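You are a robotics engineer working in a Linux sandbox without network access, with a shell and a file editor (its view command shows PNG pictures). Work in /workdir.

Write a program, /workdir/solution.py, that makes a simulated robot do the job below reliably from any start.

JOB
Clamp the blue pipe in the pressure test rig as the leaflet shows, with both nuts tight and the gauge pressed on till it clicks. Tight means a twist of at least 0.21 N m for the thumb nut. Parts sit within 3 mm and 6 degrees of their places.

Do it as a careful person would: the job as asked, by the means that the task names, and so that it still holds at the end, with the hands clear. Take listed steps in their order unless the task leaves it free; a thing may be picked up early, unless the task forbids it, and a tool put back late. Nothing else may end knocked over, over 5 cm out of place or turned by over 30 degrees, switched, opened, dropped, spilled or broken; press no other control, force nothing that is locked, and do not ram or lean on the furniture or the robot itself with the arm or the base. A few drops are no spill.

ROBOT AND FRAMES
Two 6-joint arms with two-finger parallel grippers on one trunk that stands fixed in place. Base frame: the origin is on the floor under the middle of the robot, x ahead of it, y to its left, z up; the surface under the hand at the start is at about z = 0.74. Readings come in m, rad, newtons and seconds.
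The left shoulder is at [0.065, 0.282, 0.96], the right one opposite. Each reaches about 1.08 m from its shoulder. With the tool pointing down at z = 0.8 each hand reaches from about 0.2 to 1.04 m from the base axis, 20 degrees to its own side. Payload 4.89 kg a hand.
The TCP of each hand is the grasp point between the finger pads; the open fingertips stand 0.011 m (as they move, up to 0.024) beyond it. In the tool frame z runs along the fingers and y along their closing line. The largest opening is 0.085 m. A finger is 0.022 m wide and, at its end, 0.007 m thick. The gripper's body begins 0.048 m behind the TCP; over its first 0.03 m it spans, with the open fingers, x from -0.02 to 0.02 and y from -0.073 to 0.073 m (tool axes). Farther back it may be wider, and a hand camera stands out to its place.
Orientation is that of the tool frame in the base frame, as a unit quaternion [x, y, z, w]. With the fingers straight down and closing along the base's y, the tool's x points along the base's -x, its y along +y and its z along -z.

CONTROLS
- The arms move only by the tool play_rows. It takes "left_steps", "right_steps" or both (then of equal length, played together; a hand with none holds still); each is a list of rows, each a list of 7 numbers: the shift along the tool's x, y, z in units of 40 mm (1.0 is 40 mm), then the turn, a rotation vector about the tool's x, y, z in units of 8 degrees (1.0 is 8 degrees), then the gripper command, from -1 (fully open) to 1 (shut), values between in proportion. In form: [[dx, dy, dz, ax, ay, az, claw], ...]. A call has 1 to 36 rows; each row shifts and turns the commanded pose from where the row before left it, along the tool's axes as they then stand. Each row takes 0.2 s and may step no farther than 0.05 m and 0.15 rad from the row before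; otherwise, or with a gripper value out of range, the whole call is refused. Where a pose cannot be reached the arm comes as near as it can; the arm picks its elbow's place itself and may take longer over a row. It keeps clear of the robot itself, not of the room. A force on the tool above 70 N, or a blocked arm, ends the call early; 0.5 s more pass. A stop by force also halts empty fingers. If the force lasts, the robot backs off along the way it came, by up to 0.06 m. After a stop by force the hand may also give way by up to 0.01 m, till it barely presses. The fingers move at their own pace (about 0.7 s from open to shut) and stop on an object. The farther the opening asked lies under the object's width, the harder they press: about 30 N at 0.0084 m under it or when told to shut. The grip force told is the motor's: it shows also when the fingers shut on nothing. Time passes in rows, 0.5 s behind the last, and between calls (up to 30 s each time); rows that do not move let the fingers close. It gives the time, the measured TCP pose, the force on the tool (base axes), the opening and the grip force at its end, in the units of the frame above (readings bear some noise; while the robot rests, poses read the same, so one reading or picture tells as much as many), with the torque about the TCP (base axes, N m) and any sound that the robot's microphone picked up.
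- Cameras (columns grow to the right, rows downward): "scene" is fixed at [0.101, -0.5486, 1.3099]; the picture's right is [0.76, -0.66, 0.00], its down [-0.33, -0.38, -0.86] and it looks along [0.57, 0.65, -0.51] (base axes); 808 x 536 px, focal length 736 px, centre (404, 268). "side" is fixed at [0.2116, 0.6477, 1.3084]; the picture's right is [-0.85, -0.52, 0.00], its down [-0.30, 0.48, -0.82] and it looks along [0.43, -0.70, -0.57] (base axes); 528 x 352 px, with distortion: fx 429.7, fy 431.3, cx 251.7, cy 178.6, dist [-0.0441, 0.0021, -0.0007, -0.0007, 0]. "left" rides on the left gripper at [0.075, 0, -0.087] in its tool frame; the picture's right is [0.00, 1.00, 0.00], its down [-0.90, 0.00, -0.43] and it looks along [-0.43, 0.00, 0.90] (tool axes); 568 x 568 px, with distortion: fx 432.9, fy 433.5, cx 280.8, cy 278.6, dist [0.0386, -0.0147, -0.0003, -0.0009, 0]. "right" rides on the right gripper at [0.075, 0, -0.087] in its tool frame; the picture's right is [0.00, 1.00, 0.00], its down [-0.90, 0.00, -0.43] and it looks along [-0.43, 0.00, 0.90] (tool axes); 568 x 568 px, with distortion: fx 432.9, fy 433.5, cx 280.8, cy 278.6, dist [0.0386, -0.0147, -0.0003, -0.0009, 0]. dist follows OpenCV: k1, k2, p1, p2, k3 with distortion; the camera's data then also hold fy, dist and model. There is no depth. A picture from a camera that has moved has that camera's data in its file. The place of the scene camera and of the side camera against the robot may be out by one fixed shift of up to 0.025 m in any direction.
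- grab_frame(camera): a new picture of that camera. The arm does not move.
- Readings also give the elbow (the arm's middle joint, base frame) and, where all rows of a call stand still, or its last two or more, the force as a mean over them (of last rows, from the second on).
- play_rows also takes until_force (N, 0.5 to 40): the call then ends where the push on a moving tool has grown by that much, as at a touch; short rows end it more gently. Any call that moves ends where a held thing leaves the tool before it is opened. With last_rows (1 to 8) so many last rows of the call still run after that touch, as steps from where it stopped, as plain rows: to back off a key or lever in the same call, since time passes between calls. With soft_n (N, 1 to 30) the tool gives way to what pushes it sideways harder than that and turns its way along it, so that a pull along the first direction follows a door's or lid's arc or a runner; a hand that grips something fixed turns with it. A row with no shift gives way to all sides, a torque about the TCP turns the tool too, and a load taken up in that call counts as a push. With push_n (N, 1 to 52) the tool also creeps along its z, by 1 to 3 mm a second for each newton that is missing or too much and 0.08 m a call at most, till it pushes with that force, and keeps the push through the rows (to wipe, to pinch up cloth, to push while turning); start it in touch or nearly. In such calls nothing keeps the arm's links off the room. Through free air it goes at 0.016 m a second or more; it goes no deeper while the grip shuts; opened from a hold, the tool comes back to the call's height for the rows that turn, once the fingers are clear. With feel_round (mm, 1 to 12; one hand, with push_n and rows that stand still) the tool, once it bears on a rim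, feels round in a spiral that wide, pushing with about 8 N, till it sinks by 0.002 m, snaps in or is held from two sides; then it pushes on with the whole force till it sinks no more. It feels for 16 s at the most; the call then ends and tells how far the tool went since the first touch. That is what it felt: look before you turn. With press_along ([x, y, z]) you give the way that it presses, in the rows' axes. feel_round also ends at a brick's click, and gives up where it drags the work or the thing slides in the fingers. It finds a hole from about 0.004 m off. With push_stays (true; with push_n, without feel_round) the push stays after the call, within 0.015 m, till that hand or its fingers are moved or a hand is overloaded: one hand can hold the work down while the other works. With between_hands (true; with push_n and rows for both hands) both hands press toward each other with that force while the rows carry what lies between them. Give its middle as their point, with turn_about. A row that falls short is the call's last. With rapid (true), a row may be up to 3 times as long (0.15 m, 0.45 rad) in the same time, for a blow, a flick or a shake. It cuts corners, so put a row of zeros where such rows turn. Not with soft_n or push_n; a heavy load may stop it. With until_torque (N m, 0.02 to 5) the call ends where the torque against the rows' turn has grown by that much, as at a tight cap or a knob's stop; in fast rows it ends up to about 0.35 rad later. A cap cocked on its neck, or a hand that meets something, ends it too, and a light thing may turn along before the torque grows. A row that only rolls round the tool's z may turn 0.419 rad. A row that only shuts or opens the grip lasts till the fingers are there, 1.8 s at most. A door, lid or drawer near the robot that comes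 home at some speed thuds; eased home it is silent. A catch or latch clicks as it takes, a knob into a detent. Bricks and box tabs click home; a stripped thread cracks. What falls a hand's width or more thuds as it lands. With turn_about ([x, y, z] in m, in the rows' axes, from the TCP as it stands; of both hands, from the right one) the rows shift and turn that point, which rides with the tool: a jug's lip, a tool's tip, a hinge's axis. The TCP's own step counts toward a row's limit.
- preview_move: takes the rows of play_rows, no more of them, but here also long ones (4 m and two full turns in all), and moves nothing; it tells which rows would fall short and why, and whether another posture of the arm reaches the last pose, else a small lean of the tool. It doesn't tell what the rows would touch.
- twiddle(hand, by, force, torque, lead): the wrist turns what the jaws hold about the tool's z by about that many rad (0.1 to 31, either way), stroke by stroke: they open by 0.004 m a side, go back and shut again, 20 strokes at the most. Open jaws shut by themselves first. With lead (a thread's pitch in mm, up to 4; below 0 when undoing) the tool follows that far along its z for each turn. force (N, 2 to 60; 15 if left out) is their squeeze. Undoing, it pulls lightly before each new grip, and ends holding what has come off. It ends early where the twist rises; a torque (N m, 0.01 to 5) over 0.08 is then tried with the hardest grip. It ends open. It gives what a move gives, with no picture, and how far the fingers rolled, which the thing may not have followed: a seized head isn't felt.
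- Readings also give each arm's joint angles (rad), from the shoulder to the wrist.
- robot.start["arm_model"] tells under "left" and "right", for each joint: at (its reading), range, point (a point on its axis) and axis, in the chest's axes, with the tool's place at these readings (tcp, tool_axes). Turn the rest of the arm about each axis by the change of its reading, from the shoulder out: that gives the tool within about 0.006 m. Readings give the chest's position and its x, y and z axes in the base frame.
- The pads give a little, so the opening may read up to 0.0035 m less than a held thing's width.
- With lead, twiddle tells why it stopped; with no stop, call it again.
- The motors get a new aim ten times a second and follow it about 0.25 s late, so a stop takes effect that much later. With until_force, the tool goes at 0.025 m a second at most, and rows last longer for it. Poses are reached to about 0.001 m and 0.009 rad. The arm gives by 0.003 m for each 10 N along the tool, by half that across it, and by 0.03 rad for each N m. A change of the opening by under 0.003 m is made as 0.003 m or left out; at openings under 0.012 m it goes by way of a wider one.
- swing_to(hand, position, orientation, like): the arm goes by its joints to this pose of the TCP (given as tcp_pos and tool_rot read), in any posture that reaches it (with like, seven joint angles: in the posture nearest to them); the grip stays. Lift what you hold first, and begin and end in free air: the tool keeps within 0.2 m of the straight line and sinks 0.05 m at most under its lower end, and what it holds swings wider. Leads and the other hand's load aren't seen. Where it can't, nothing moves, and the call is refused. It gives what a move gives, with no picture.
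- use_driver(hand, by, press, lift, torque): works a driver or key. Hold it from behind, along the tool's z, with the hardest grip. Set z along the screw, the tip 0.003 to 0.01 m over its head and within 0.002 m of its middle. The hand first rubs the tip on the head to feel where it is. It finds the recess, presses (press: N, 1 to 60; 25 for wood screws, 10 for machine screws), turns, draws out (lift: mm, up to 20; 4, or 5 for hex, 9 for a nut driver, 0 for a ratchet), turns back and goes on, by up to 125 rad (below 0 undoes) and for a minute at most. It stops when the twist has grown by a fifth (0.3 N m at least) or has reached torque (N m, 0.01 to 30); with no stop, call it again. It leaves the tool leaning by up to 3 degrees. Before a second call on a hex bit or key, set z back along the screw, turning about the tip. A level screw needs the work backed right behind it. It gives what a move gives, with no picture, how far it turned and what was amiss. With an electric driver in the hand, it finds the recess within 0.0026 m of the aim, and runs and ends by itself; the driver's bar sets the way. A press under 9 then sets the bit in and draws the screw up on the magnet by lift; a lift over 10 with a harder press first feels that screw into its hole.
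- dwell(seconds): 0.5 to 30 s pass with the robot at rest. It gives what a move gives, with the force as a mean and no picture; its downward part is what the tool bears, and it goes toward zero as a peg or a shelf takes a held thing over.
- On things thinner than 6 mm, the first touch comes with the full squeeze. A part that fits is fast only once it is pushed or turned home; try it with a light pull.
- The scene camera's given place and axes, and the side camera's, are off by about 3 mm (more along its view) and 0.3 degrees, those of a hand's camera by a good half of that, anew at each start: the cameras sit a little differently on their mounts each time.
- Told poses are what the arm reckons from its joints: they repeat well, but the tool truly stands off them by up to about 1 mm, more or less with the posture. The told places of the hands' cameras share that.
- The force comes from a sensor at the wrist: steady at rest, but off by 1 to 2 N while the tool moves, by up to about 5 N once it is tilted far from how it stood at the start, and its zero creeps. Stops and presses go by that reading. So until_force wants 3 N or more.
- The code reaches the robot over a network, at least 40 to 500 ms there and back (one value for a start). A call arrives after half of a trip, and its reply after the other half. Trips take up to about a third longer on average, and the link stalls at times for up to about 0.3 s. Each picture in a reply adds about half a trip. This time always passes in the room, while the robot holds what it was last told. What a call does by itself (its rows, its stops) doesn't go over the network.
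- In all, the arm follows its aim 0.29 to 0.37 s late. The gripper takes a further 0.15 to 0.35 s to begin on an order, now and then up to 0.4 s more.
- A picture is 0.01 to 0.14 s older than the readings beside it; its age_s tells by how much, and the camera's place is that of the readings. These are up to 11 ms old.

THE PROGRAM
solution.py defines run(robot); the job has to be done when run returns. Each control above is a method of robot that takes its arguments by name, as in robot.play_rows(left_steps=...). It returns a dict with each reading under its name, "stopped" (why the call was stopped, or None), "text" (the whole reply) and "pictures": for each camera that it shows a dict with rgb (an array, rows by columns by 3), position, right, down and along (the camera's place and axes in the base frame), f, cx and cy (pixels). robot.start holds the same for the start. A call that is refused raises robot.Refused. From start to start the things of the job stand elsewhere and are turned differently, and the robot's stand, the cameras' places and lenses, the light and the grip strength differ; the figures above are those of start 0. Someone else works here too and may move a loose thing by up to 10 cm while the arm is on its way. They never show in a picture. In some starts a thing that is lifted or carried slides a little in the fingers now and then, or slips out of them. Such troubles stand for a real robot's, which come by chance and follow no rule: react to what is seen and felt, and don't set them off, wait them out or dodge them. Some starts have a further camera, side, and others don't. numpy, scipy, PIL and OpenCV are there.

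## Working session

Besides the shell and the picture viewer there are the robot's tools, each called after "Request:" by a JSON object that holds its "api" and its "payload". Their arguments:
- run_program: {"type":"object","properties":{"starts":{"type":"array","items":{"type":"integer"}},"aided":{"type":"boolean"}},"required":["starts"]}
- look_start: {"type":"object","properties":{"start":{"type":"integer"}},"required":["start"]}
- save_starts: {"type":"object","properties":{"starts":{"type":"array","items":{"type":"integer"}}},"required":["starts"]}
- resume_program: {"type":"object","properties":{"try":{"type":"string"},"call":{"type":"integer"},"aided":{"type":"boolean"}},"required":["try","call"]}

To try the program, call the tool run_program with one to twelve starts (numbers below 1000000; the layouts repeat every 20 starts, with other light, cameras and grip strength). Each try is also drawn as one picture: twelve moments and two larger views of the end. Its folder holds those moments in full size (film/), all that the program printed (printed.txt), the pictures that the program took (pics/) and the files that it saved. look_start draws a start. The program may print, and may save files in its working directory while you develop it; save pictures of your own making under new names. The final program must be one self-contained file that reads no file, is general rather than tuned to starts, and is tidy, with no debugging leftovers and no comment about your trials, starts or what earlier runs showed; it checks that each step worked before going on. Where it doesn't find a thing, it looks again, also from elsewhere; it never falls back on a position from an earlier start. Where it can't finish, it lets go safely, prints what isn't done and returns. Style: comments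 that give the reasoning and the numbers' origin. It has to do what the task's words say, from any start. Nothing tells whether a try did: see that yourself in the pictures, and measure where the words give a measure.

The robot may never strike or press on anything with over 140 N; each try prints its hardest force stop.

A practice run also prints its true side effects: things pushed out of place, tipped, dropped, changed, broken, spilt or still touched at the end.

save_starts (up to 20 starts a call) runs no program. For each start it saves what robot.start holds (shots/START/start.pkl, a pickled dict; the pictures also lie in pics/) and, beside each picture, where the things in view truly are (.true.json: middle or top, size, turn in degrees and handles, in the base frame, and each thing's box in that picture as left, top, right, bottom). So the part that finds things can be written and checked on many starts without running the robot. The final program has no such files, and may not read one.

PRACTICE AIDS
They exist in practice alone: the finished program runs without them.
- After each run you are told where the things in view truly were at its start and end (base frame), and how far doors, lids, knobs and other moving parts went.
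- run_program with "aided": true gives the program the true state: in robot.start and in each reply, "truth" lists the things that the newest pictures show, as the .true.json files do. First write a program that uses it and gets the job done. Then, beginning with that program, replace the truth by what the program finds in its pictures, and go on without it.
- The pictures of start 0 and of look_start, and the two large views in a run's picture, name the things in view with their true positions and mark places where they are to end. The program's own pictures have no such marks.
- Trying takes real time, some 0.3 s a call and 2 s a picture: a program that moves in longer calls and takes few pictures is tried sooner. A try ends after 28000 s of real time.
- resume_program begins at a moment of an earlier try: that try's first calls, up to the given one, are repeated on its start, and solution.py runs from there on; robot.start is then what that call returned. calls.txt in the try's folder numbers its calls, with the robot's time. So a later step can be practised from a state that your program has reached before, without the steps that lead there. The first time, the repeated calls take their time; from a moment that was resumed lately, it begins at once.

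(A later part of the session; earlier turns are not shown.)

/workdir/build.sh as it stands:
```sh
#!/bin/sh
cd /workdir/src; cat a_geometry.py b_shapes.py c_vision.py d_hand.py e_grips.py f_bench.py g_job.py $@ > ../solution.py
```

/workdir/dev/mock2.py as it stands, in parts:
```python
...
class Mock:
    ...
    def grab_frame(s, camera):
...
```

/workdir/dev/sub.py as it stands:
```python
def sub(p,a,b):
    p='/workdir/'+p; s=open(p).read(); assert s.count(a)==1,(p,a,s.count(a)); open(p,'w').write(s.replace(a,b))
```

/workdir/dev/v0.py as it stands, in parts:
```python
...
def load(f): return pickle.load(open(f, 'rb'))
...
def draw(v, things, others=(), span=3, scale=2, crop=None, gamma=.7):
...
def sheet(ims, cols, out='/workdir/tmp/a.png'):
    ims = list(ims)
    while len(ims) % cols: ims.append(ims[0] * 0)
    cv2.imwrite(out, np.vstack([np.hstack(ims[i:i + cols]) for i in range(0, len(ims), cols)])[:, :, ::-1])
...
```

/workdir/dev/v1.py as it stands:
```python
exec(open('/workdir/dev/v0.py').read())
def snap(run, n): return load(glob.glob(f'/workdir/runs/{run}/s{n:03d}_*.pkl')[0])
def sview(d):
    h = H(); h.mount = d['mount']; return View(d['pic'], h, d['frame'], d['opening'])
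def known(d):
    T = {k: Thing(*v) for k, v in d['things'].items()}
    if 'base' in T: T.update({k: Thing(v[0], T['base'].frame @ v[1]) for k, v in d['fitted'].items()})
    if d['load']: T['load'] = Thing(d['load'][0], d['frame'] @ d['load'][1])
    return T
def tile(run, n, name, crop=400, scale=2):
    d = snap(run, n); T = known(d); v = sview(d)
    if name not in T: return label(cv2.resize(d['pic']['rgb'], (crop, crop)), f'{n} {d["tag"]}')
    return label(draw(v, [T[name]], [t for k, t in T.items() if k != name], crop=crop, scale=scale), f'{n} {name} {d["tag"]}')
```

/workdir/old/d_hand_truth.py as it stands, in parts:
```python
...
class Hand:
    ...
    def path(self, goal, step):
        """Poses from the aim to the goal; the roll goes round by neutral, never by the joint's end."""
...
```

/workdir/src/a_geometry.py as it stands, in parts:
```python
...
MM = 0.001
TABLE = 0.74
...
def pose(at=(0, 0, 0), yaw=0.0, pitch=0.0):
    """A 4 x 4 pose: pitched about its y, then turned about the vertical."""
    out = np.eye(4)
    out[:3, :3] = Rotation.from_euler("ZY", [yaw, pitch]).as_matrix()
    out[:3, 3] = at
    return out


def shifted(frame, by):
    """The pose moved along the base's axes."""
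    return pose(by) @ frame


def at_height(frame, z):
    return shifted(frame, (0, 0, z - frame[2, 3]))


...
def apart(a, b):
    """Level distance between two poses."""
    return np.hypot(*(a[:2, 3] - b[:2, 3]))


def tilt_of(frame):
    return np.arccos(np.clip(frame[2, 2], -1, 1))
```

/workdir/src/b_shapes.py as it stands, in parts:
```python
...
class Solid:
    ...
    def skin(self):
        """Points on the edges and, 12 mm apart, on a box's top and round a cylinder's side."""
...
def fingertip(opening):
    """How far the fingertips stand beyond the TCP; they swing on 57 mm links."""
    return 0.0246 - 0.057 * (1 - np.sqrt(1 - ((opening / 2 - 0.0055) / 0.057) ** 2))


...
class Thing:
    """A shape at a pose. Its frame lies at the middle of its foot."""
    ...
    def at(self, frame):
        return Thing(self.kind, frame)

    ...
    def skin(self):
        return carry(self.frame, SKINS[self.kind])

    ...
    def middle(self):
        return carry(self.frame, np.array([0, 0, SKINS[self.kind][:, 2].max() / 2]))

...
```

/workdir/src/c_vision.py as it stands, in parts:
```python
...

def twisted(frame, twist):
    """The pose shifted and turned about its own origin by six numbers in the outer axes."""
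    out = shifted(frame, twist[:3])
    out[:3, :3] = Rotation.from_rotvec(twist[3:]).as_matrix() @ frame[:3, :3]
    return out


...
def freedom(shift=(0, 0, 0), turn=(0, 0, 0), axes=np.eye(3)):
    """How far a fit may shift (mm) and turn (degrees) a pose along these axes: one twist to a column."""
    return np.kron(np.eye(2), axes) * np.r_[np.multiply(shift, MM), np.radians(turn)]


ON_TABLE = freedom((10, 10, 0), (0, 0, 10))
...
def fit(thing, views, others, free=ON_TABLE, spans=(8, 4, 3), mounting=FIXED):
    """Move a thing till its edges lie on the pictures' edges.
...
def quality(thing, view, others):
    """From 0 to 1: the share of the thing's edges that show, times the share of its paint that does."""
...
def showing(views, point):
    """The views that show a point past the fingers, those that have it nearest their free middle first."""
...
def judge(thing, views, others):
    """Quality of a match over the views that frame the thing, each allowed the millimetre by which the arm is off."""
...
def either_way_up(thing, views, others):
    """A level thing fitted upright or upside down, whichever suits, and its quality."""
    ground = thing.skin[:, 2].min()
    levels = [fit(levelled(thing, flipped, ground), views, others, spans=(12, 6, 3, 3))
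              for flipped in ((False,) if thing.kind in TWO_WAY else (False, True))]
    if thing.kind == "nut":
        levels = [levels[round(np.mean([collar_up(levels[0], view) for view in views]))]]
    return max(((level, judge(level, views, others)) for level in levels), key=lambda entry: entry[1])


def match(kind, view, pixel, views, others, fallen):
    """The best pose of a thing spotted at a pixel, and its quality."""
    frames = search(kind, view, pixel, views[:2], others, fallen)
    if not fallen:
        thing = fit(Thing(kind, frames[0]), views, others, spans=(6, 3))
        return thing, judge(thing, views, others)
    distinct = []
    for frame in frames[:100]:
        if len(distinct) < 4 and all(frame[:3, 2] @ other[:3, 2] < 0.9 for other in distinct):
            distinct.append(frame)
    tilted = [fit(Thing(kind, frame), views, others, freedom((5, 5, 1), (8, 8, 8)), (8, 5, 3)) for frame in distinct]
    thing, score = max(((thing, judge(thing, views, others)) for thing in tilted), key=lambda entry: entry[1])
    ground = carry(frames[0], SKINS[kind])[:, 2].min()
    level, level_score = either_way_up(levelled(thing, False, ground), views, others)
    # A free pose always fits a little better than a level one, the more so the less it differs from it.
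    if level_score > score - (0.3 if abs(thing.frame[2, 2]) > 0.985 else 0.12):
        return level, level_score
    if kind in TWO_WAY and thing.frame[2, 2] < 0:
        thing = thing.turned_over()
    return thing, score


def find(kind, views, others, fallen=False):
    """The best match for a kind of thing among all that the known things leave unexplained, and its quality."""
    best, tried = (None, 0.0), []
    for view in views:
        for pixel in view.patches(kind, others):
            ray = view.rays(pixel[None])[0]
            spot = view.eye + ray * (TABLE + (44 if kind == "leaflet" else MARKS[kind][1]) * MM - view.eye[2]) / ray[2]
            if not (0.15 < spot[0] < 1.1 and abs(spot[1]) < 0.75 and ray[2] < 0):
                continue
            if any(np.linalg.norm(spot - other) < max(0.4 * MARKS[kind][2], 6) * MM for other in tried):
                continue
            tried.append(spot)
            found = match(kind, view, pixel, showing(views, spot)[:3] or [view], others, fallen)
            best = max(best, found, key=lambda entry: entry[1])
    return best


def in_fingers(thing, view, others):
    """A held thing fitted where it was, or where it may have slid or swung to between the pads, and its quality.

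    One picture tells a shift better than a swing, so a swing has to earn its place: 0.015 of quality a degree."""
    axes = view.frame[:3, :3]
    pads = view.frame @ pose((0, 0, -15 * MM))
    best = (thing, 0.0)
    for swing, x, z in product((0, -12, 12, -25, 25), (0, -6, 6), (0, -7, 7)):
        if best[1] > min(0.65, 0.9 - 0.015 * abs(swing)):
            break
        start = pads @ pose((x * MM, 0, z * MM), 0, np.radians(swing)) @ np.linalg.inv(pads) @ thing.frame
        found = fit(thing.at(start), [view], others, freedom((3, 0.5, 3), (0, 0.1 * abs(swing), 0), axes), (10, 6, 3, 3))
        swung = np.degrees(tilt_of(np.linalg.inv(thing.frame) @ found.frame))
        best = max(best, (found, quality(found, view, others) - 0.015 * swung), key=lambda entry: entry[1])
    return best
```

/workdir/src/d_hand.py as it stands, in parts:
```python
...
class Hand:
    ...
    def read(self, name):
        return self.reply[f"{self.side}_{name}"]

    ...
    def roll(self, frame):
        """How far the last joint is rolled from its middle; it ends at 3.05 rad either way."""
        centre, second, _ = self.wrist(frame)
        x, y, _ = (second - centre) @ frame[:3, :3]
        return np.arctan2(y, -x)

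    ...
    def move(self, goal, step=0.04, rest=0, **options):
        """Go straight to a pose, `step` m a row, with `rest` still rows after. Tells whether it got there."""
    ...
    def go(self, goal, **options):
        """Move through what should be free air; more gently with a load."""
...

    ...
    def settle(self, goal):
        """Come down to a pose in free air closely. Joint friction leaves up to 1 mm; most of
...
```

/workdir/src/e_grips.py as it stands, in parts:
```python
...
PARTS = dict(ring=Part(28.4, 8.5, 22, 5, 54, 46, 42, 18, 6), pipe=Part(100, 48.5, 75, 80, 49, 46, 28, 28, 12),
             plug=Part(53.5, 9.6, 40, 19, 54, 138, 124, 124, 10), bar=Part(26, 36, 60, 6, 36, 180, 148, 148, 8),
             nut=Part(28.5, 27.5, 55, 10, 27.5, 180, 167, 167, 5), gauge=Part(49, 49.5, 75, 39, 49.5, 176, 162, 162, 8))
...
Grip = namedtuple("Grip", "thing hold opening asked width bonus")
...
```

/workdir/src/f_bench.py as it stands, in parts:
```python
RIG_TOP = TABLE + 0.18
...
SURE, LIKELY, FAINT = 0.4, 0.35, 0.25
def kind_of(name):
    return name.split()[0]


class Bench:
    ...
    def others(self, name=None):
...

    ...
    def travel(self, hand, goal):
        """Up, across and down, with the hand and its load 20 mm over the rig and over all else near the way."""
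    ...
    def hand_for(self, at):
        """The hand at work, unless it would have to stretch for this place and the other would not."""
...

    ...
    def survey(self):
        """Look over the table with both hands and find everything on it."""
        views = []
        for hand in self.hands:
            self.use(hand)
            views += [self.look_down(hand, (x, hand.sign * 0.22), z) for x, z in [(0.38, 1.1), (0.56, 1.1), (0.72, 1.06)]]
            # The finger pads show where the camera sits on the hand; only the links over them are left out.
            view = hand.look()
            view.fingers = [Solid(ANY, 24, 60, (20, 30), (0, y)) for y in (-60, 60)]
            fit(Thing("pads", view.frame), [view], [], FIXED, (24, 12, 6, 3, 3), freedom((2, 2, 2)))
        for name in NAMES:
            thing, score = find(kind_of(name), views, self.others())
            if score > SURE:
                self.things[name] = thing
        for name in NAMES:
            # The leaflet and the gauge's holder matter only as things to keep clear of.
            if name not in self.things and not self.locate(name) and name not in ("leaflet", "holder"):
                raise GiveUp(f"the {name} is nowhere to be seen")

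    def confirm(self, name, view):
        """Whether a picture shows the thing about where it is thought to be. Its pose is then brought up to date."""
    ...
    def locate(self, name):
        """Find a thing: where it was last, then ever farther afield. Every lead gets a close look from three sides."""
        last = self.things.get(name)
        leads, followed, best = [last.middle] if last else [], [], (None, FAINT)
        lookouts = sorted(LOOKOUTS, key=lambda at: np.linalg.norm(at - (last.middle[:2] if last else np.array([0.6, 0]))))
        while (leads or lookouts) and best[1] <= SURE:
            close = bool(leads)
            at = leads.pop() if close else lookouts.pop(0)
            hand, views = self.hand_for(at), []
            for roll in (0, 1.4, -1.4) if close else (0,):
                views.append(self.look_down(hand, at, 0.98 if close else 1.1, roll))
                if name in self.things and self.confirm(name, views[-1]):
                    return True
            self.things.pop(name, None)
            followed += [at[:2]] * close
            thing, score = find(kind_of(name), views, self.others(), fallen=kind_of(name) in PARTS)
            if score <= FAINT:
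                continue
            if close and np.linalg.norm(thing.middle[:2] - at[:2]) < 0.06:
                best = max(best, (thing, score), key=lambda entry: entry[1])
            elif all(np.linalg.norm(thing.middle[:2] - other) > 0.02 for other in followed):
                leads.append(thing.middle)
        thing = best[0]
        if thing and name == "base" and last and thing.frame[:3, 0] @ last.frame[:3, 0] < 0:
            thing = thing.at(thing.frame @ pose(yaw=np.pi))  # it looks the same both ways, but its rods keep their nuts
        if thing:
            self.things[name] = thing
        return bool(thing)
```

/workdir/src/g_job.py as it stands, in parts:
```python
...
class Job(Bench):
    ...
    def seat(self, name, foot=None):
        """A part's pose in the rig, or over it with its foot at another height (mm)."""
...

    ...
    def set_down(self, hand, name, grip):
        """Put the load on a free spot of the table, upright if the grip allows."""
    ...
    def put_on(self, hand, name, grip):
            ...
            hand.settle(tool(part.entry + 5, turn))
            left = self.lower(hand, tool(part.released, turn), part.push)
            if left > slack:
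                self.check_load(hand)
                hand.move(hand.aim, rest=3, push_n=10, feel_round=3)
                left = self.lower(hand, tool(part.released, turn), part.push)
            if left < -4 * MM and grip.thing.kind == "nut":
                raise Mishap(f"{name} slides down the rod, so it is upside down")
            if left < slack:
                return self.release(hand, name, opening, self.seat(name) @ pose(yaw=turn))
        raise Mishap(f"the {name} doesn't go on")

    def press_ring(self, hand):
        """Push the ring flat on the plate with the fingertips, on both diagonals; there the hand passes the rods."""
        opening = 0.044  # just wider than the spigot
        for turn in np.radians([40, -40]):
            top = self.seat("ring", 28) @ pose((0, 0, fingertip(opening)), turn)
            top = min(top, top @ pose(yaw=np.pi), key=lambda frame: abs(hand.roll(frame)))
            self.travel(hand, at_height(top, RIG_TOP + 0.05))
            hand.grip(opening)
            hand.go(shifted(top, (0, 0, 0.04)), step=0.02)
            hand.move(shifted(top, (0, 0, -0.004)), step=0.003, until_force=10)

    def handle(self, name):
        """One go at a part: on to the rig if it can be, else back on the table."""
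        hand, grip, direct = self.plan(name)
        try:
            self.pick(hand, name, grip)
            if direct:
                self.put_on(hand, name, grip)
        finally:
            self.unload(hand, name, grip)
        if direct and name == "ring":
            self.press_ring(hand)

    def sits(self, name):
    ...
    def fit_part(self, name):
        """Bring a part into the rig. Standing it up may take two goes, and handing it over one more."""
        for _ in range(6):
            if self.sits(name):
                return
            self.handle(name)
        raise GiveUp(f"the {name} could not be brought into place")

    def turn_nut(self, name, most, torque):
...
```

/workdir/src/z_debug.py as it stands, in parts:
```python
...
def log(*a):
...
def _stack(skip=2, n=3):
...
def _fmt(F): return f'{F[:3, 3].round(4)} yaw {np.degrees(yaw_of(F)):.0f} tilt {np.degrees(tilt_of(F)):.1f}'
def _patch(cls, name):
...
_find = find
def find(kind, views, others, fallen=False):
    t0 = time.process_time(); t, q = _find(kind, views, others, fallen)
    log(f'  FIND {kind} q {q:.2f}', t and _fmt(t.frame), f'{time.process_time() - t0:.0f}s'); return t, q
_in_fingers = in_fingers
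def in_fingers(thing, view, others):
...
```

View /workdir/tmp/a.png

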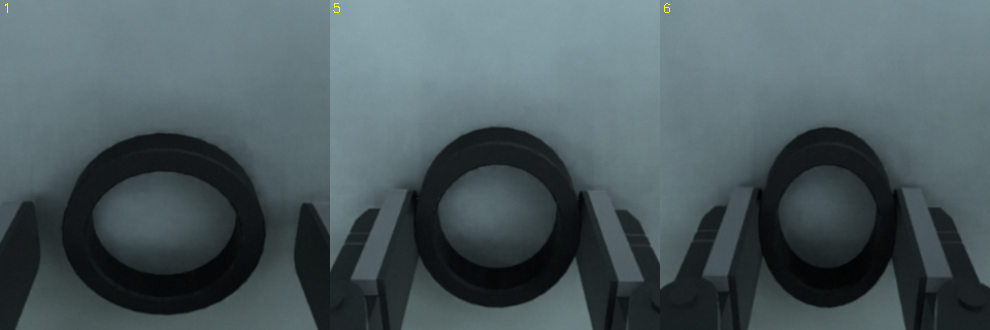

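```bash
cd /workdir; cat > src/z_exp.py <<'E'

print = log
def tr(job, hand):
    r = hand.robot.grab_frame(camera=hand.side)
    t = [t for t in r['truth'] if 'ring' in t['name']]
    if not t: return None
    t = t[0]; return (np.linalg.inv(job.seat('ring')) @ np.r_[t['centre'], 1])[:3] * 1000, min(t['tilt'], 180 - t['tilt'])
BIAS = [0]
@_patch(Job, 'release')
def _rel(old, job, hand, name, opening, frame):
    if _stack(3, 1) == 'put_on':
        if BIAS[0]: hand.move(hand.aim @ pose((0, BIAS[0] * MM, 0)), rest=1)
        old(job, hand, name, opening, frame); job.last = hand.aim.copy()
        hand.go(shifted(hand.aim, (0, 0, 0.03)), step=0.015)
    else: old(job, hand, name, opening, frame)
Job.press_ring = lambda job, hand: None
def state(job, hand):
    s = tr(job, hand); return s, ('?' if s is None else 'ok' if s[0][2] < 7 and np.hypot(*s[0][:2]) < 4 else f'z{s[0][2]:.0f}t{s[1]:.0f}')
def run(robot):
    job = Job(robot); job.survey(); out = []
    try:
        for height, bias in [(28.4, 0), (28.4, -1), (28.4, 1), (30, 0), (30, -1), (30, 1), (28.4, -2), (28.4, 2)]:
            PARTS['ring'] = PARTS['ring']._replace(grip=height, released=70.4 - height); BIAS[0] = bias; job.last = None
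            for k in range(6):
                try:
                    job.locate('ring'); job.handle('ring')
                except Mishap as m: log('MISHAP', m)
                if job.last is not None: break
            hand = job.active; s, text = state(job, hand)
            if text != 'ok' and s is not None and np.hypot(*s[0][:2]) < 6:
                hand.move(at_height(job.last, TABLE + 0.0716), step=0.004, until_force=4); w = hand.grip(0); text += f'>w{w * 1000:.0f}:' + state(job, hand)[1]
                hand.move(hand.aim @ pose((0, 0.001, 0))); hand.move(shifted(hand.aim, (0, 0, -0.004)), step=0.002, until_force=4)
                hand.grip(0.0225); hand.go(shifted(hand.aim, (0, 0, 0.03)), step=0.015); s, t2 = state(job, hand); text += '>' + t2
            out.append(f'{height}/{bias}:{text}')
            if s is None or np.hypot(*s[0][:2]) > 6: job.things.pop('ring'); continue
            top = job.seat('ring', 18 + s[0][2] - 3) @ pose((0, 0, fingertip(0.052)), np.radians(40))
            top = min(top, top @ pose(yaw=np.pi), key=lambda frame: abs(hand.roll(frame)))
            job.travel(hand, at_height(top, RIG_TOP + 0.05)); hand.grip(0.066); hand.go(shifted(top, (0, 0, 0.04))); hand.settle(top); hand.grip(0.050)
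            hand.move(at_height(hand.aim, TABLE + 0.049 + fingertip(0.052)), step=0.004); hand.grip(0.044)
            hand.load = Thing('ring', pose((0, 0, -fingertip(0.052) - 0.002)))
            grip = Grip(Thing('ring', pose()), pose((0, 0, fingertip(0.052) + .002)), 0.066, 0.044, 0.044, 0); job.things.pop('ring')
            try: job.set_down(hand, 'ring', grip)
            except Mishap as m: hand.load = None; hand.grip(0.066)
    except Exception: out.append(traceback.format_exc()[-300:])
    builtins.print(*out)
E
./build.sh z_debug.py z_exp.py
```

```text
(no output)
```

Request:
{"api": "run_program", "payload": {"starts": [41,23], "aided": true}}

```text
start 41: the program ran to its end; ended at 318 s after 186 calls; force stops 0; side effects: none; picture: runs/024_start41/film.png
truly, at the start (base frame, m): pipe test base middle [0.667, 0.104, 0.83], turned -163.0 degrees; seal ring middle [0.918, 0.224, 0.745], turned -131.0 degrees; water pipe middle [0.646, -0.111, 0.795], turned -4.0 degrees; end plug middle [0.856, 0.027, 0.766], turned 98.0 degrees; clamp bar middle [0.767, -0.101, 0.746], turned 103.0 degrees; thumb nut middle [0.839, -0.155, 0.747], turned 160.0 degrees; thumb nut middle [0.909, -0.07, 0.747], turned -72.0 degrees; pressure gauge middle [0.718, -0.236, 0.765], turned -157.0 degrees; gauge holder middle [0.86, -0.36, 0.751], turned -90.0 degrees
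truly, at the end (base frame, m): pipe test base middle [0.667, 0.104, 0.83], turned -163.0 degrees; seal ring middle [0.667, 0.105, 0.781], turned -171.0 degrees; water pipe middle [0.646, -0.111, 0.795], turned -4.0 degrees; end plug middle [0.856, 0.027, 0.766], turned 98.0 degrees; clamp bar middle [0.767, -0.101, 0.746], turned 103.0 degrees; thumb nut middle [0.839, -0.155, 0.747], turned 160.0 degrees; thumb nut middle [0.909, -0.07, 0.747], turned -72.0 degrees; pressure gauge middle [0.718, -0.236, 0.765], turned -157.0 degrees
28.4/0:z23t16>w0:ok>ok 28.4/-1:z22t16>w4:z22t14>ok ", line 1376, in _plan
    hand, grip, direct = old(job, name); F = grip.thing.frame @ grip.hold
                         ~~~^^^^^^^^^^^
  File "solution.py", line 1022, in plan
    raise GiveUp(f"the {name} lies where no hand can take it")
<run_path>.GiveUp: the ring lies where no hand can take it

start 23: the program ran to its end; ended at 616 s after 306 calls; force stops 0; side effects: none; picture: runs/024_start23/film.png
truly, at the start (base frame, m): pipe test base middle [0.627, -0.067, 0.83], turned -155.0 degrees; seal ring middle [0.714, 0.205, 0.745], turned -12.0 degrees; water pipe middle [0.514, 0.137, 0.795], turned 59.0 degrees; end plug middle [0.712, 0.356, 0.766], turned 28.0 degrees; clamp bar middle [0.419, -0.077, 0.746], turned 56.0 degrees; thumb nut middle [0.731, -0.268, 0.747], turned -147.0 degrees; thumb nut middle [0.617, -0.375, 0.747], turned 110.0 degrees; pressure gauge middle [0.637, -0.189, 0.765], turned 1.0 degrees; gauge holder middle [0.66, -0.31, 0.751], turned -90.0 degrees; leaflet middle [0.876, 0.051, 0.873], turned -94.0 degrees
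truly, at the end (base frame, m): pipe test base middle [0.627, -0.067, 0.83], turned -155.0 degrees; seal ring middle [0.626, -0.067, 0.781], turned 22.0 degrees; water pipe middle [0.514, 0.137, 0.795], turned 59.0 degrees; end plug middle [0.712, 0.356, 0.766], turned 28.0 degrees; clamp bar middle [0.419, -0.077, 0.746], turned 56.0 degrees; thumb nut middle [0.731, -0.268, 0.747], turned -147.0 degrees; thumb nut middle [0.617, -0.375, 0.747], turned 110.0 degrees; pressure gauge middle [0.637, -0.189, 0.765], turned 1.0 degrees; gauge holder middle [0.66, -0.31, 0.751], turned -90.0 degrees
28.4/0:ok ", line 1376, in _plan
    hand, grip, direct = old(job, name); F = grip.thing.frame @ grip.hold
                         ~~~^^^^^^^^^^^
  File "solution.py", line 1022, in plan
    raise GiveUp(f"the {name} lies where no hand can take it")
<run_path>.GiveUp: the ring lies where no hand can take it
```

```bash
cd /workdir; grep -n -E 'run<|<run|LOWER|FIND ring|set_down|MISHAP' runs/024_start23/log.txt | sed -E 's/ +/ /g; s/the force on the tool changed by as much.*/force/' | cut -c1-170 | head -50
```

```text
23: FIND ring q 0.82 [0.7152 0.2043 0.74 ] yaw 63 tilt 0.0 1s
63: LOWER ring left 0.1
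68: #50 90.1 l grip<run [ 0.6281 -0.0682 0.9697] yaw -115 tilt 0.3 F [-0.2, 0.4, 0.2] Tz -0.01 w 0.0655 0.0
69: #51 91.7 l move<go<run [ 0.6273 -0.0683 0.821 ] yaw -115 tilt 0.1 F [-0.1, -0.2, 0.2] Tz 0.01 w 0.0659 0.0
73: #55 96.5 l grip<run [ 0.627 -0.0672 0.781 ] yaw -115 tilt 0.1 F [1.2, -0.6, 0.1] Tz -0.02 w 0.0522 7.5
74: #56 98.8 l move<run [ 0.6272 -0.0674 0.8095] yaw -115 tilt 0.1 F [-0.2, -0.1, -0.6] Tz -0.01 w 0.0507 1.7 stopped in row 8 (left hand): the held thing left the tool; 
75: #57 100.2 l grip<run [ 0.6272 -0.0674 0.8094] yaw -115 tilt 0.1 F [0.0, 0.0, -0.2] Tz -0.01 w 0.0522 30.9
77: #59 102.9 l grip<run [ 0.6271 -0.0671 0.8485] yaw -115 tilt 0.1 F [-0.3, 0.1, -0.9] Tz -0.02 w 0.0662 0.1
82: FIND ring q 0.51 [ 0.6197 -0.0729 0.8004] yaw -91 tilt 27.7 0s
89: FIND ring q 0.54 [ 0.3853 -0.4107 0.7573] yaw -33 tilt 34.4 2s
103: FIND ring q 0.43 [ 0.6321 -0.1295 0.7622] yaw -62 tilt 57.0 1s
110: FIND ring q 0.33 [ 0.6806 -0.063 0.74 ] yaw -87 tilt 0.0 2s
117: FIND ring q 0.25 [ 0.6258 -0.0678 0.786 ] yaw -79 tilt 0.0 2s
120: FIND ring q 0.19 [0.9637 0.4597 0.7644] yaw 115 tilt 65.6 1s
123: FIND ring q 0.62 [ 1.0712 -0.1862 0.7611] yaw -72 tilt 48.0 0s
135: FIND ring q 0.58 [ 1.0556 -0.4422 0.7623] yaw -118 tilt 58.2 3s
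144: FIND ring q 0.36 [ 1.0475 -0.6586 0.7659] yaw -167 tilt 74.5 2s
151: FIND ring q 0.48 [ 1.0582 -0.2621 0.7629] yaw 33 tilt 58.2 2s
158: FIND ring q 0.39 [ 0.9941 -0.0893 0.7575] yaw -67 tilt 61.6 3s
171: FIND ring q 0.53 [ 1.0614 -0.4796 0.7632] yaw -34 tilt 59.5 3s
180: FIND ring q 0.24 [ 1.0504 -0.5675 0.7638] yaw 5 tilt 63.6 1s
184: FIND ring q 0.44 [ 0.7015 -0.0254 0.7664] yaw 29 tilt 78.9 0s
191: FIND ring q 0.62 [0.8692 0.3493 0.7588] yaw -83 tilt 44.2 3s
204: FIND ring q 0.28 [1.0616 0.3726 0.762 ] yaw -87 tilt 55.7 3s
213: FIND ring q 0.27 [1.0515 0.205 0.765 ] yaw 167 tilt 69.9 2s
226: FIND ring q 0.45 [1.0955 0.604 0.7574] yaw 52 tilt 36.4 2s
235: FIND ring q 0.25 [0.9917 0.4246 0.7616] yaw 43 tilt 58.1 3s
242: FIND ring q 0.25 [1.0524 0.2495 0.765 ] yaw 162 tilt 68.7 2s
255: FIND ring q 0.42 [0.9264 0.6765 0.7587] yaw -177 tilt 34.2 4s
264: FIND ring q 0.43 [1.0562 0.2907 0.7591] yaw 147 tilt 40.7 1s
275: FIND ring q 0.44 [0.9162 0.7135 0.758 ] yaw 38 tilt 34.1 2s
284: FIND ring q 0.40 [1.0589 0.3323 0.758 ] yaw -42 tilt 38.0 1s
295: FIND ring q 0.33 [1.0498 0.3354 0.7643] yaw -24 tilt 66.0 3s
299: FIND ring q 0.02 [ 0.7253 -0.6403 0.74 ] yaw -21 tilt 0.0 0s
302: FIND ring q 0.45 [ 0.6681 -0.1005 0.74 ] yaw -156 tilt 0.0 0s
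310: FIND ring q 0.33 [ 0.6275 -0.0566 0.7606] yaw 43 tilt 49.8 3s
313: FIND ring q 0.49 [ 0.4837 -0.6892 0.7657] yaw 83 tilt 75.0 0s
320: FIND ring q 0.04 [ 0.633 -0.7257 0.74 ] yaw -146 tilt 0.0 1s
324: FIND ring q 0.00 None 0s
328: FIND ring q 0.25 [ 0.6866 -0.6957 0.7617] yaw -1 tilt 54.7 0s
335: FIND ring q 0.60 [ 0.451 -0.7329 0.7653] yaw 94 tilt 72.8 1s
342: FIND ring q 0.02 [ 0.5838 -0.7384 0.74 ] yaw 78 tilt 0.0 1s
346: FIND ring q 0.10 [0.9905 0.4339 0.74 ] yaw 157 tilt 0.0 0s
350: FIND ring q 0.42 [ 0.1291 -0.6762 0.7615] yaw 147 tilt 58.2 0s
357: FIND ring q 0.00 [ 0.2011 -0.6296 0.74 ] yaw -168 tilt 0.0 1s
361: FIND ring q 0.00 None 0s
```

```bash
cd /workdir; python3 - <<'E'
s=open('src/z_exp.py').read()
i=s.index("            if s is None or np.hypot(*s[0][:2]) > 6: job.things")
j=s.index("            hand.load = Thing('ring', pose((0, 0, -fingertip")
s=s[:i]+'''            if s is None or np.hypot(*s[0][:2]) > 6: job.things.pop('ring'); continue
            for k in range(6):
                top = job.seat('ring', max(19.5, 18 + s[0][2] - 12)) @ pose((0, 0, fingertip(0.052)), np.radians(40 * (-1) ** k))
                top = min(top, top @ pose(yaw=np.pi), key=lambda frame: abs(hand.roll(frame)))
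                job.travel(hand, at_height(top, RIG_TOP + 0.05)); hand.grip(0.066); hand.go(shifted(top, (0, 0, 0.05))); hand.settle(top); hand.grip(0.049)
                up = at_height(hand.aim, TABLE + 0.052 + fingertip(0.052))
                hand.move(up, step=0.006) or hand.move(up, step=0.006); hand.grip(0.044); s = tr(job, hand)
                if s is None or s[0][2] > 33: break
                hand.grip(0.066); hand.move(shifted(hand.aim, (0, 0, 0.02))); s = tr(job, hand)
            else: break
'''+s[j:]
open('src/z_exp.py','w').write(s)
E
./build.sh z_debug.py z_exp.py
```

```text
(no output)
```

Request:
{"api": "run_program", "payload": {"starts": [41,23,44,45], "aided": true}}

```text
start 41: the program ran to its end; ended at 185 s after 137 calls; force stops 0; side effects: none; picture: runs/025_start41/film.png
truly, at the start (base frame, m): pipe test base middle [0.667, 0.104, 0.83], turned -163.0 degrees; seal ring middle [0.918, 0.224, 0.745], turned -131.0 degrees; water pipe middle [0.646, -0.111, 0.795], turned -4.0 degrees; end plug middle [0.856, 0.027, 0.766], turned 98.0 degrees; clamp bar middle [0.767, -0.101, 0.746], turned 103.0 degrees; thumb nut middle [0.839, -0.155, 0.747], turned 160.0 degrees; thumb nut middle [0.909, -0.07, 0.747], turned -72.0 degrees; pressure gauge middle [0.718, -0.236, 0.765], turned -157.0 degrees; gauge holder middle [0.86, -0.36, 0.751], turned -90.0 degrees
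truly, at the end (base frame, m): pipe test base middle [0.667, 0.104, 0.83], turned -163.0 degrees; seal ring middle [0.667, 0.104, 0.763], turned -104.0 degrees; water pipe middle [0.646, -0.111, 0.795], turned -4.0 degrees; end plug middle [0.856, 0.027, 0.766], turned 98.0 degrees; clamp bar middle [0.767, -0.101, 0.746], turned 103.0 degrees; thumb nut middle [0.839, -0.155, 0.747], turned 160.0 degrees; thumb nut middle [0.909, -0.07, 0.747], turned -72.0 degrees; pressure gauge middle [0.718, -0.236, 0.765], turned -157.0 degrees; leaflet middle [1.085, -0.024, 0.873], turned -89.0 degrees
28.4/0:ok

start 23: the program ran to its end; ended at 200 s after 137 calls; force stops 0; side effects: none; picture: runs/025_start23/film.png
truly, at the start (base frame, m): pipe test base middle [0.627, -0.067, 0.83], turned -155.0 degrees; seal ring middle [0.714, 0.205, 0.745], turned -12.0 degrees; water pipe middle [0.514, 0.137, 0.795], turned 59.0 degrees; end plug middle [0.712, 0.356, 0.766], turned 28.0 degrees; clamp bar middle [0.419, -0.077, 0.746], turned 56.0 degrees; thumb nut middle [0.731, -0.268, 0.747], turned -147.0 degrees; thumb nut middle [0.617, -0.375, 0.747], turned 110.0 degrees; pressure gauge middle [0.637, -0.189, 0.765], turned 1.0 degrees; gauge holder middle [0.66, -0.31, 0.751], turned -90.0 degrees; leaflet middle [0.876, 0.051, 0.873], turned -94.0 degrees
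truly, at the end (base frame, m): pipe test base middle [0.627, -0.067, 0.83], turned -155.0 degrees; seal ring middle [0.628, -0.067, 0.763], turned 24.0 degrees; water pipe middle [0.514, 0.137, 0.795], turned 59.0 degrees; end plug middle [0.712, 0.356, 0.766], turned 28.0 degrees; clamp bar middle [0.419, -0.077, 0.746], turned 56.0 degrees; thumb nut middle [0.731, -0.268, 0.747], turned -147.0 degrees; thumb nut middle [0.617, -0.375, 0.747], turned 110.0 degrees; pressure gauge middle [0.637, -0.189, 0.765], turned 1.0 degrees; gauge holder middle [0.66, -0.31, 0.751], turned -90.0 degrees; leaflet middle [0.876, 0.051, 0.873], turned -94.0 degrees
28.4/0:ok

start 44: the program ran to its end; ended at 354 s after 252 calls; force stops 0; side effects: none; picture: runs/025_start44/film.png
truly, at the start (base frame, m): pipe test base middle [0.631, 0.023, 0.83], turned 103.0 degrees; seal ring middle [0.661, 0.34, 0.745], turned -122.0 degrees; water pipe middle [0.605, 0.226, 0.795], turned 76.0 degrees; end plug middle [0.427, 0.235, 0.766], turned -83.0 degrees; clamp bar middle [0.52, -0.321, 0.746], turned 139.0 degrees; thumb nut middle [0.545, -0.097, 0.747], turned 66.0 degrees; thumb nut middle [0.764, -0.408, 0.747], turned -67.0 degrees; pressure gauge middle [0.668, -0.179, 0.765], turned -18.0 degrees; leaflet middle [0.891, 0.012, 0.873], turned -90.0 degrees; gauge holder middle [0.66, -0.31, 0.751], turned -90.0 degrees; pellet jar middle [0.95, 0.4, 0.787], turned -89.0 degrees
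truly, at the end (base frame, m): pipe test base middle [0.631, 0.023, 0.83], turned 103.0 degrees; seal ring middle [0.63, 0.023, 0.763], turned 134.0 degrees; water pipe middle [0.605, 0.226, 0.795], turned 76.0 degrees; end plug middle [0.427, 0.235, 0.766], turned -83.0 degrees; clamp bar middle [0.52, -0.321, 0.746], turned 139.0 degrees; thumb nut middle [0.545, -0.097, 0.747], turned 66.0 degrees; thumb nut middle [0.764, -0.408, 0.747], turned -67.0 degrees; pressure gauge middle [0.668, -0.179, 0.765], turned -18.0 degrees; leaflet middle [0.891, 0.012, 0.873], turned -90.0 degrees; gauge holder middle [0.66, -0.31, 0.751], turned -90.0 degrees
28.4/0:ok 28.4/-1:z20t11>w0:z20t10>ok

start 45: the program ran to its end; ended at 198 s after 138 calls; force stops 0; side effects: none; picture: runs/025_start45/film.png
truly, at the start (base frame, m): pipe test base middle [0.488, 0.1, 0.83], turned -76.0 degrees; seal ring middle [0.456, 0.297, 0.745], turned 6.0 degrees; water pipe middle [0.657, 0.257, 0.795], turned 153.0 degrees; end plug middle [0.712, 0.415, 0.766], turned -78.0 degrees; clamp bar middle [0.467, -0.033, 0.746], turned -10.0 degrees; thumb nut middle [0.594, 0.0, 0.747], turned 60.0 degrees; thumb nut middle [0.674, 0.016, 0.747], turned -171.0 degrees; pressure gauge middle [0.498, -0.187, 0.765], turned 145.0 degrees; gauge holder middle [0.61, -0.26, 0.751], turned -90.0 degrees; pellet jar middle [0.9, 0.45, 0.787], turned -89.0 degrees; retain box middle [0.88, 0.61, 0.777], turned -96.0 degrees; leaflet middle [0.841, 0.054, 0.873], turned -94.0 degrees
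truly, at the end (base frame, m): pipe test base middle [0.488, 0.1, 0.83], turned -76.0 degrees; seal ring middle [0.488, 0.099, 0.763], turned -76.0 degrees; water pipe middle [0.657, 0.257, 0.795], turned 153.0 degrees; end plug middle [0.712, 0.415, 0.766], turned -78.0 degrees; clamp bar middle [0.467, -0.033, 0.746], turned -10.0 degrees; thumb nut middle [0.594, 0.0, 0.747], turned 60.0 degrees; thumb nut middle [0.674, 0.016, 0.747], turned -171.0 degrees; pressure gauge middle [0.498, -0.187, 0.765], turned 145.0 degrees; leaflet middle [0.841, 0.054, 0.873], turned -94.0 degrees; gauge holder middle [0.61, -0.26, 0.751], turned -90.0 degrees
28.4/0:ok
```

```bash
cd /workdir; python3 - <<'E'
import sys; sys.path.insert(0,'dev')
from sub import sub
s=open('src/g_job.py').read()
i=s.index('    def press_ring('); j=s.index('    def handle(')
s=s[:i]+'''    def free_ring(self):
        """Help down a ring that has caught on the spigot, on both diagonals; there the hand passes the rods.

        Hooked over the top, it is centred from inside: at 23 mm the fingertips' corners just span the spigot.
        Farther down, it is pushed by the fingertips, at 46 mm on the middle of its wall."""
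        hooked = self.things["ring"].skin[:, 2].max() > TABLE + (PARTS["ring"].entry + 1) * MM
        opening, stop = (0, PARTS["ring"].entry) if hooked else (0.046, PARTS["pipe"].seated)
        hand = self.hand_for(self.seat("ring")[:3, 3])
        for turn in np.radians([40, -40]):
            goal = self.seat("ring", stop) @ pose((0, 0, fingertip(opening)), turn)
            goal = min(goal, goal @ pose(yaw=np.pi), key=lambda frame: abs(hand.roll(frame)))
            self.travel(hand, at_height(goal, RIG_TOP + 0.05))
            hand.grip(opening)
            hand.settle(at_height(goal, TABLE + 0.09))
            hand.move(at_height(hand.aim, goal[2, 3] - 0.004), step=0.003, until_force=4 if hooked else 10)
            if hooked:
                hand.move(shifted(hand.aim, (0, 0, 1.5 * MM)))
                hand.grip(0.023)
                hand.grip(0)
        self.things["ring"] = Thing("ring", self.seat("ring"))

'''+s[j:]
open('src/g_job.py','w').write(s)
sub('src/g_job.py','''        if direct and name == "ring":
            self.press_ring(hand)
''','')
sub('src/g_job.py','''                return
            self.handle(name)
''','''                return
            if name == "ring" and apart(self.things[name].frame @ pose((0, 0, 5 * MM)), self.seat(name)) < 0.008:
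                self.free_ring()
            else:
                self.handle(name)
''')
sub('src/g_job.py','''            if left < slack:
                return''','''            if left < slack:
                if name == "ring":
                    # As the pinch loosens the far side drops first. Drawn against the spigot, it can't cock the ring.
                    hand.move(hand.aim @ pose((0, 1.5 * MM, 0)), rest=1)
                return''')
sub('src/f_bench.py','''                if name in self.things and self.confirm(name, views[-1]):
                    return True
''','''                before = self.things.get(name)
                # One picture can't tell a thing that has shifted from one that is higher, so a second has to agree.
                if before and self.confirm(name, views[-1]) and apart(before.frame, self.things[name].frame) < 0.003:
                    return True
''')
sub('src/f_bench.py','''            self.things.pop(name, None)
            followed += [at[:2]] * close
            thing, score = find(kind_of(name), views, self.others(), fallen=kind_of(name) in PARTS)
''','''            self.things.pop(name, None)
            followed += [at[:2]] * close
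            thing, score = find(kind_of(name), views, self.others(), fallen=kind_of(name) in PARTS)
            if close and last and last.frame[2, 3] > TABLE + 0.015:
                thing, score = max((thing, score), caught(last, views, self.others()), key=lambda entry: entry[1])
''')
sub('src/c_vision.py','''def in_fingers(''','''def caught(thing, views, others):
    """The best match for a part that has caught above its seat, which lies up to 32 mm down, and its quality."""
    fits = [fit(thing.at(shifted(thing.frame, (0, 0, rise * MM))), views, others, freedom((3, 3, 5), (8, 8, 1)), (10, 6, 4, 3))
            for rise in (8, 16, 24, 32)]
    return max(((found, judge(found, views, others)) for found in fits), key=lambda entry: entry[1])


def in_fingers(''')
E
./build.sh z_debug.py; cat > tmp/t30.py <<'E'
exec(open('/workdir/dev/v1.py').read())
for R,ns in [('021_start41',(22,23,24)),('024_start23',None)]:
    if ns is None:
        fs=sorted(glob.glob(f'/workdir/runs/{R}/s*.pkl')); 
        ns=[int(f.split('/')[-1][1:4]) for f in fs if 'locate' in f and (lambda t: t and abs(t[0]['centre'][2]-.781)<.002 and np.hypot(*(load(f)['frame'][:2,3]-t[0]['centre'][:2]))<.03)([t for t in load(f)['truth'] if 'ring' in t['name']])][:3]
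    ds=[snap(R,n) for n in ns]; T=known(ds[0]); T.pop('ring',None); views=[sview(d) for d in ds]
    seat=Thing('ring',T['base'].frame@pose((0,0,.018)))
    t0=time.time(); t,q=caught(seat,views,list(T.values()))
    print(ns,q,t.middle*1000,np.degrees(tilt_of(t.frame)),t.skin[:,2].max(),time.time()-t0,[(x['centre'],x['tilt']) for x in ds[0]['truth'] if 'ring' in x['name']])
    t,q=find('ring',views,list(T.values()),True); print(q,t.middle*1000,np.degrees(tilt_of(t.frame)))
E
python3 tmp/t30.py
```

```text
(22, 23, 24) 0.8396763600884715 [668.28 101.84 780.96] 19.19191412091856 0.7943831013375389 0.3443126678466797 [([0.668, 0.102, 0.782], 160)]
0.3656365919026439 [670.06  98.75 762.59] 36.82917007891196
[17, 18, 19] 0.6265502160102375 [625.97 -67.55 782.23] 2.6427623838484764 0.7883631133115694 0.3466160297393799 [([0.626, -0.067, 0.781], 18)]
0.5413930434433933 [ 384.18 -413.23  761.34] 34.425093400526976
```

```bash
cd /workdir; python3 - <<'E'
import sys; sys.path.insert(0,'dev')
from sub import sub
s=open('src/g_job.py').read()
i=s.index('    def free_ring('); j=s.index('    def handle(')
s=s[:i]+'''    def free_ring(self):
        """Help down a ring that has caught on the spigot. The hand works on the diagonals, where it passes the rods."""
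        hand = self.hand_for(self.seat("ring")[:3, 3])

        def touch(height, opening, turn, force):
            goal = self.seat("ring", height) @ pose((0, 0, fingertip(opening)), np.radians(turn))
            goal = min(goal, goal @ pose(yaw=np.pi), key=lambda frame: abs(hand.roll(frame)))
            self.travel(hand, at_height(goal, RIG_TOP + 0.05))
            hand.grip(opening)
            hand.settle(at_height(goal, TABLE + 0.09))
            hand.move(at_height(hand.aim, goal[2, 3] - 0.004), step=0.003, until_force=force)

        # First centre it from inside: opened to 23 mm on the spigot's top, the fingertips' corners just span that.
        for turn in (40, -40):
            touch(PARTS["ring"].entry, 0, turn, 4)
            hand.move(shifted(hand.aim, (0, 0, 1.5 * MM)))
            hand.grip(0.023)
            hand.grip(0)
        # Then push it flat: at 46 mm the fingertips stand on the middle of its wall.
        for turn in (40, -40):
            touch(PARTS["pipe"].seated, 0.046, turn, 10)
        self.things["ring"] = Thing("ring", self.seat("ring"))

'''+s[j:]
open('src/g_job.py','w').write(s)
sub('src/c_vision.py','''    """The best match for a kind of thing among all that the known things leave unexplained, and its quality."""
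    best, tried = (None, 0.0), []
''','''    """Matches for a kind of thing among all that the known things leave unexplained, each with its quality."""
    tried = []
''')
sub('src/c_vision.py','''            found = match(kind, view, pixel, showing(views, spot)[:3] or [view], others, fallen)
            best = max(best, found, key=lambda entry: entry[1])
    return best
''','''            yield match(kind, view, pixel, showing(views, spot)[:3] or [view], others, fallen)
''')
sub('src/c_vision.py','''def twisted(''','''def best_of(entries):
    """Of (thing, quality) pairs, the best."""
    return max(entries, key=lambda entry: entry[1], default=(None, 0.0))


def twisted(''')
sub('src/c_vision.py','return max(((level, judge(level, views, others)) for level in levels), key=lambda entry: entry[1])','return best_of((level, judge(level, views, others)) for level in levels)')
sub('src/c_vision.py','thing, score = max(((thing, judge(thing, views, others)) for thing in tilted), key=lambda entry: entry[1])','thing, score = best_of((thing, judge(thing, views, others)) for thing in tilted)')
sub('src/c_vision.py','return max(((found, judge(found, views, others)) for found in fits), key=lambda entry: entry[1])','return best_of((found, judge(found, views, others)) for found in fits)')
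sub('src/c_vision.py','best = max(best, (found, quality(found, view, others) - 0.015 * swung), key=lambda entry: entry[1])','best = best_of([best, (found, quality(found, view, others) - 0.015 * swung)])')
sub('src/f_bench.py','thing, score = find(kind_of(name), views, self.others())','thing, score = best_of(find(kind_of(name), views, self.others()))')
s=open('src/f_bench.py').read()
i=s.index('            thing, score = find(kind_of(name), views, self.others(), fallen'); j=s.index('        thing = best[0]')
s=s[:i]+'''            matches = list(find(kind_of(name), views, self.others(), fallen=kind_of(name) in PARTS))
            if close and last and last.frame[2, 3] > TABLE + 0.015:
                matches.append(caught(last, views, self.others()))
            best = best_of([best] + [entry for entry in matches if close and np.linalg.norm(entry[0].middle[:2] - at[:2]) < 0.06])
            lead, score = best_of(entry for entry in matches
                                  if all(np.linalg.norm(entry[0].middle[:2] - other) > 0.03 for other in followed))
            if score > FAINT:
                leads.append(lead.middle)
'''+s[j:]
open('src/f_bench.py','w').write(s)
sub('src/z_debug.py','''t, q = _find(kind, views, others, fallen)
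''','''all_ = list(_find(kind, views, others, fallen)); t, q = best_of(all_)
''')
sub('src/z_debug.py','''f'{time.process_time() - t0:.0f}s'); return t, q
_in''','''f'{time.process_time() - t0:.0f}s', len(all_)); return all_
_caught = caught
def caught(*a):
    t, q = _caught(*a); print(f'  CAUGHT {t.kind} q {q:.2f}', _fmt(t.frame)); return t, q
_in''')
E
sed -n '/def locate/,$p' src/f_bench.py; python3 dev/mkresume.py 021_start41 22 1 1
```

```text
    def locate(self, name):
        """Find a thing: where it was last, then ever farther afield. Every lead gets a close look from three sides."""
        last = self.things.get(name)
        leads, followed, best = [last.middle] if last else [], [], (None, FAINT)
        lookouts = sorted(LOOKOUTS, key=lambda at: np.linalg.norm(at - (last.middle[:2] if last else np.array([0.6, 0]))))
        while (leads or lookouts) and best[1] <= SURE:
            close = bool(leads)
            at = leads.pop() if close else lookouts.pop(0)
            hand, views = self.hand_for(at), []
            for roll in (0, 1.4, -1.4) if close else (0,):
                views.append(self.look_down(hand, at, 0.98 if close else 1.1, roll))
                before = self.things.get(name)
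                # One picture can't tell a thing that has shifted from one that is higher, so a second has to agree.
                if before and self.confirm(name, views[-1]) and apart(before.frame, self.things[name].frame) < 0.003:
                    return True
            self.things.pop(name, None)
            followed += [at[:2]] * close
            matches = list(find(kind_of(name), views, self.others(), fallen=kind_of(name) in PARTS))
            if close and last and last.frame[2, 3] > TABLE + 0.015:
                matches.append(caught(last, views, self.others()))
            best = best_of([best] + [entry for entry in matches if close and np.linalg.norm(entry[0].middle[:2] - at[:2]) < 0.06])
            lead, score = best_of(entry for entry in matches
                                  if all(np.linalg.norm(entry[0].middle[:2] - other) > 0.03 for other in followed))
            if score > FAINT:
                leads.append(lead.middle)
        thing = best[0]
        if thing and name == "base" and last and thing.frame[:3, 0] @ last.frame[:3, 0] < 0:
            thing = thing.at(thing.frame @ pose(yaw=np.pi))  # it looks the same both ways, but its rods keep their nuts
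        if thing:
            self.things[name] = thing
        return bool(thing)
['base', 'leaflet', 'bar', 'pipe', 'gauge', 'holder', 'plug', 'nut 1', 'nut 2', 'ring'] [] left {'left': 3, 'right': 0}
```

Request:
{"api": "resume_program", "payload": {"try": "021_start41", "call": 69, "aided": true}}

```text
start 41: the program ran to its end; ended at 120 s after 6 calls; force stops 0; side effects: none; picture: runs/026_start41/film.png
truly, at the start (base frame, m): pipe test base middle [0.667, 0.104, 0.83], turned -163.0 degrees; seal ring middle [0.918, 0.224, 0.745], turned -131.0 degrees; water pipe middle [0.646, -0.111, 0.795], turned -4.0 degrees; end plug middle [0.856, 0.027, 0.766], turned 98.0 degrees; clamp bar middle [0.767, -0.101, 0.746], turned 103.0 degrees; thumb nut middle [0.839, -0.155, 0.747], turned 160.0 degrees; thumb nut middle [0.909, -0.07, 0.747], turned -72.0 degrees; pressure gauge middle [0.718, -0.236, 0.765], turned -157.0 degrees; gauge holder middle [0.86, -0.36, 0.751], turned -90.0 degrees
truly, at the end (base frame, m): pipe test base middle [0.667, 0.104, 0.83], turned -163.0 degrees; seal ring middle [0.668, 0.102, 0.782], turned 174.0 degrees; water pipe middle [0.646, -0.111, 0.795], turned -4.0 degrees; end plug middle [0.856, 0.027, 0.766], turned 98.0 degrees; clamp bar middle [0.767, -0.101, 0.746], turned 103.0 degrees; thumb nut middle [0.839, -0.155, 0.747], turned 160.0 degrees; thumb nut middle [0.909, -0.07, 0.747], turned -72.0 degrees; pressure gauge middle [0.718, -0.236, 0.765], turned -157.0 degrees
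The pipe is clamped, both nuts are tight and the gauge has clicked on.
turns cpu 1
```

```bash
cd /workdir; cat runs/026_start41/log.txt | cut -c1-200; python3 - <<'E'
exec(open('/workdir/dev/v1.py').read())
R='026_start41'
d=snap(R,0); T=known(d); v=sview(d); o=[t for k,t in T.items() if k!='ring']
t=fit(T['ring'],[v],o,ON_TABLE,(12,6,3,3)); print(quality(t,v,o), t.frame[:3,3])
sheet([draw(v,[T['ring']],o,crop=330),draw(v,[t],o,crop=330)],2)
E
```

```text
      #1  111.4 l move<go<travel [0.6674 0.1042 0.9792] yaw -16 tilt 0.3 F [-0.6, -0.6, 0.2] Tz -0.01 w 0.0225 0.0
      #2  113.1 l grip<look_down<locate [0.6676 0.1042 0.9793] yaw -16 tilt 0.2 F [-0.4, -0.5, 0.0] Tz -0.01 w 0.0849 0.0
   picture 0 look_down-locate
  CONFIRM ring False q 0.09 [0.6672 0.1039 0.758 ] yaw 22 tilt 0.0 [0. 0. 0.]
      #4  116.1 l move<go<travel [0.6679 0.1042 0.9793] yaw 64 tilt 0.2 F [-1.3, 0.1, -0.4] Tz 0.0 w 0.0849 0.1
   picture 1 look_down-locate
  CONFIRM ring True q 0.41 [0.6678 0.1065 0.758 ] yaw 22 tilt 0.0 [0.5 2.6 0. ]
The pipe is clamped, both nuts are tight and the gauge has clicked on.
      #6  119.8 l move<go<travel [0.4495 0.5201 1.0789] yaw 0 tilt 0.4 F [-0.7, -0.7, 0.0] Tz 0.0 w 0.0849 0.1
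turns cpu 1
0.09314932062810065 [0.67 0.1  0.76]
```

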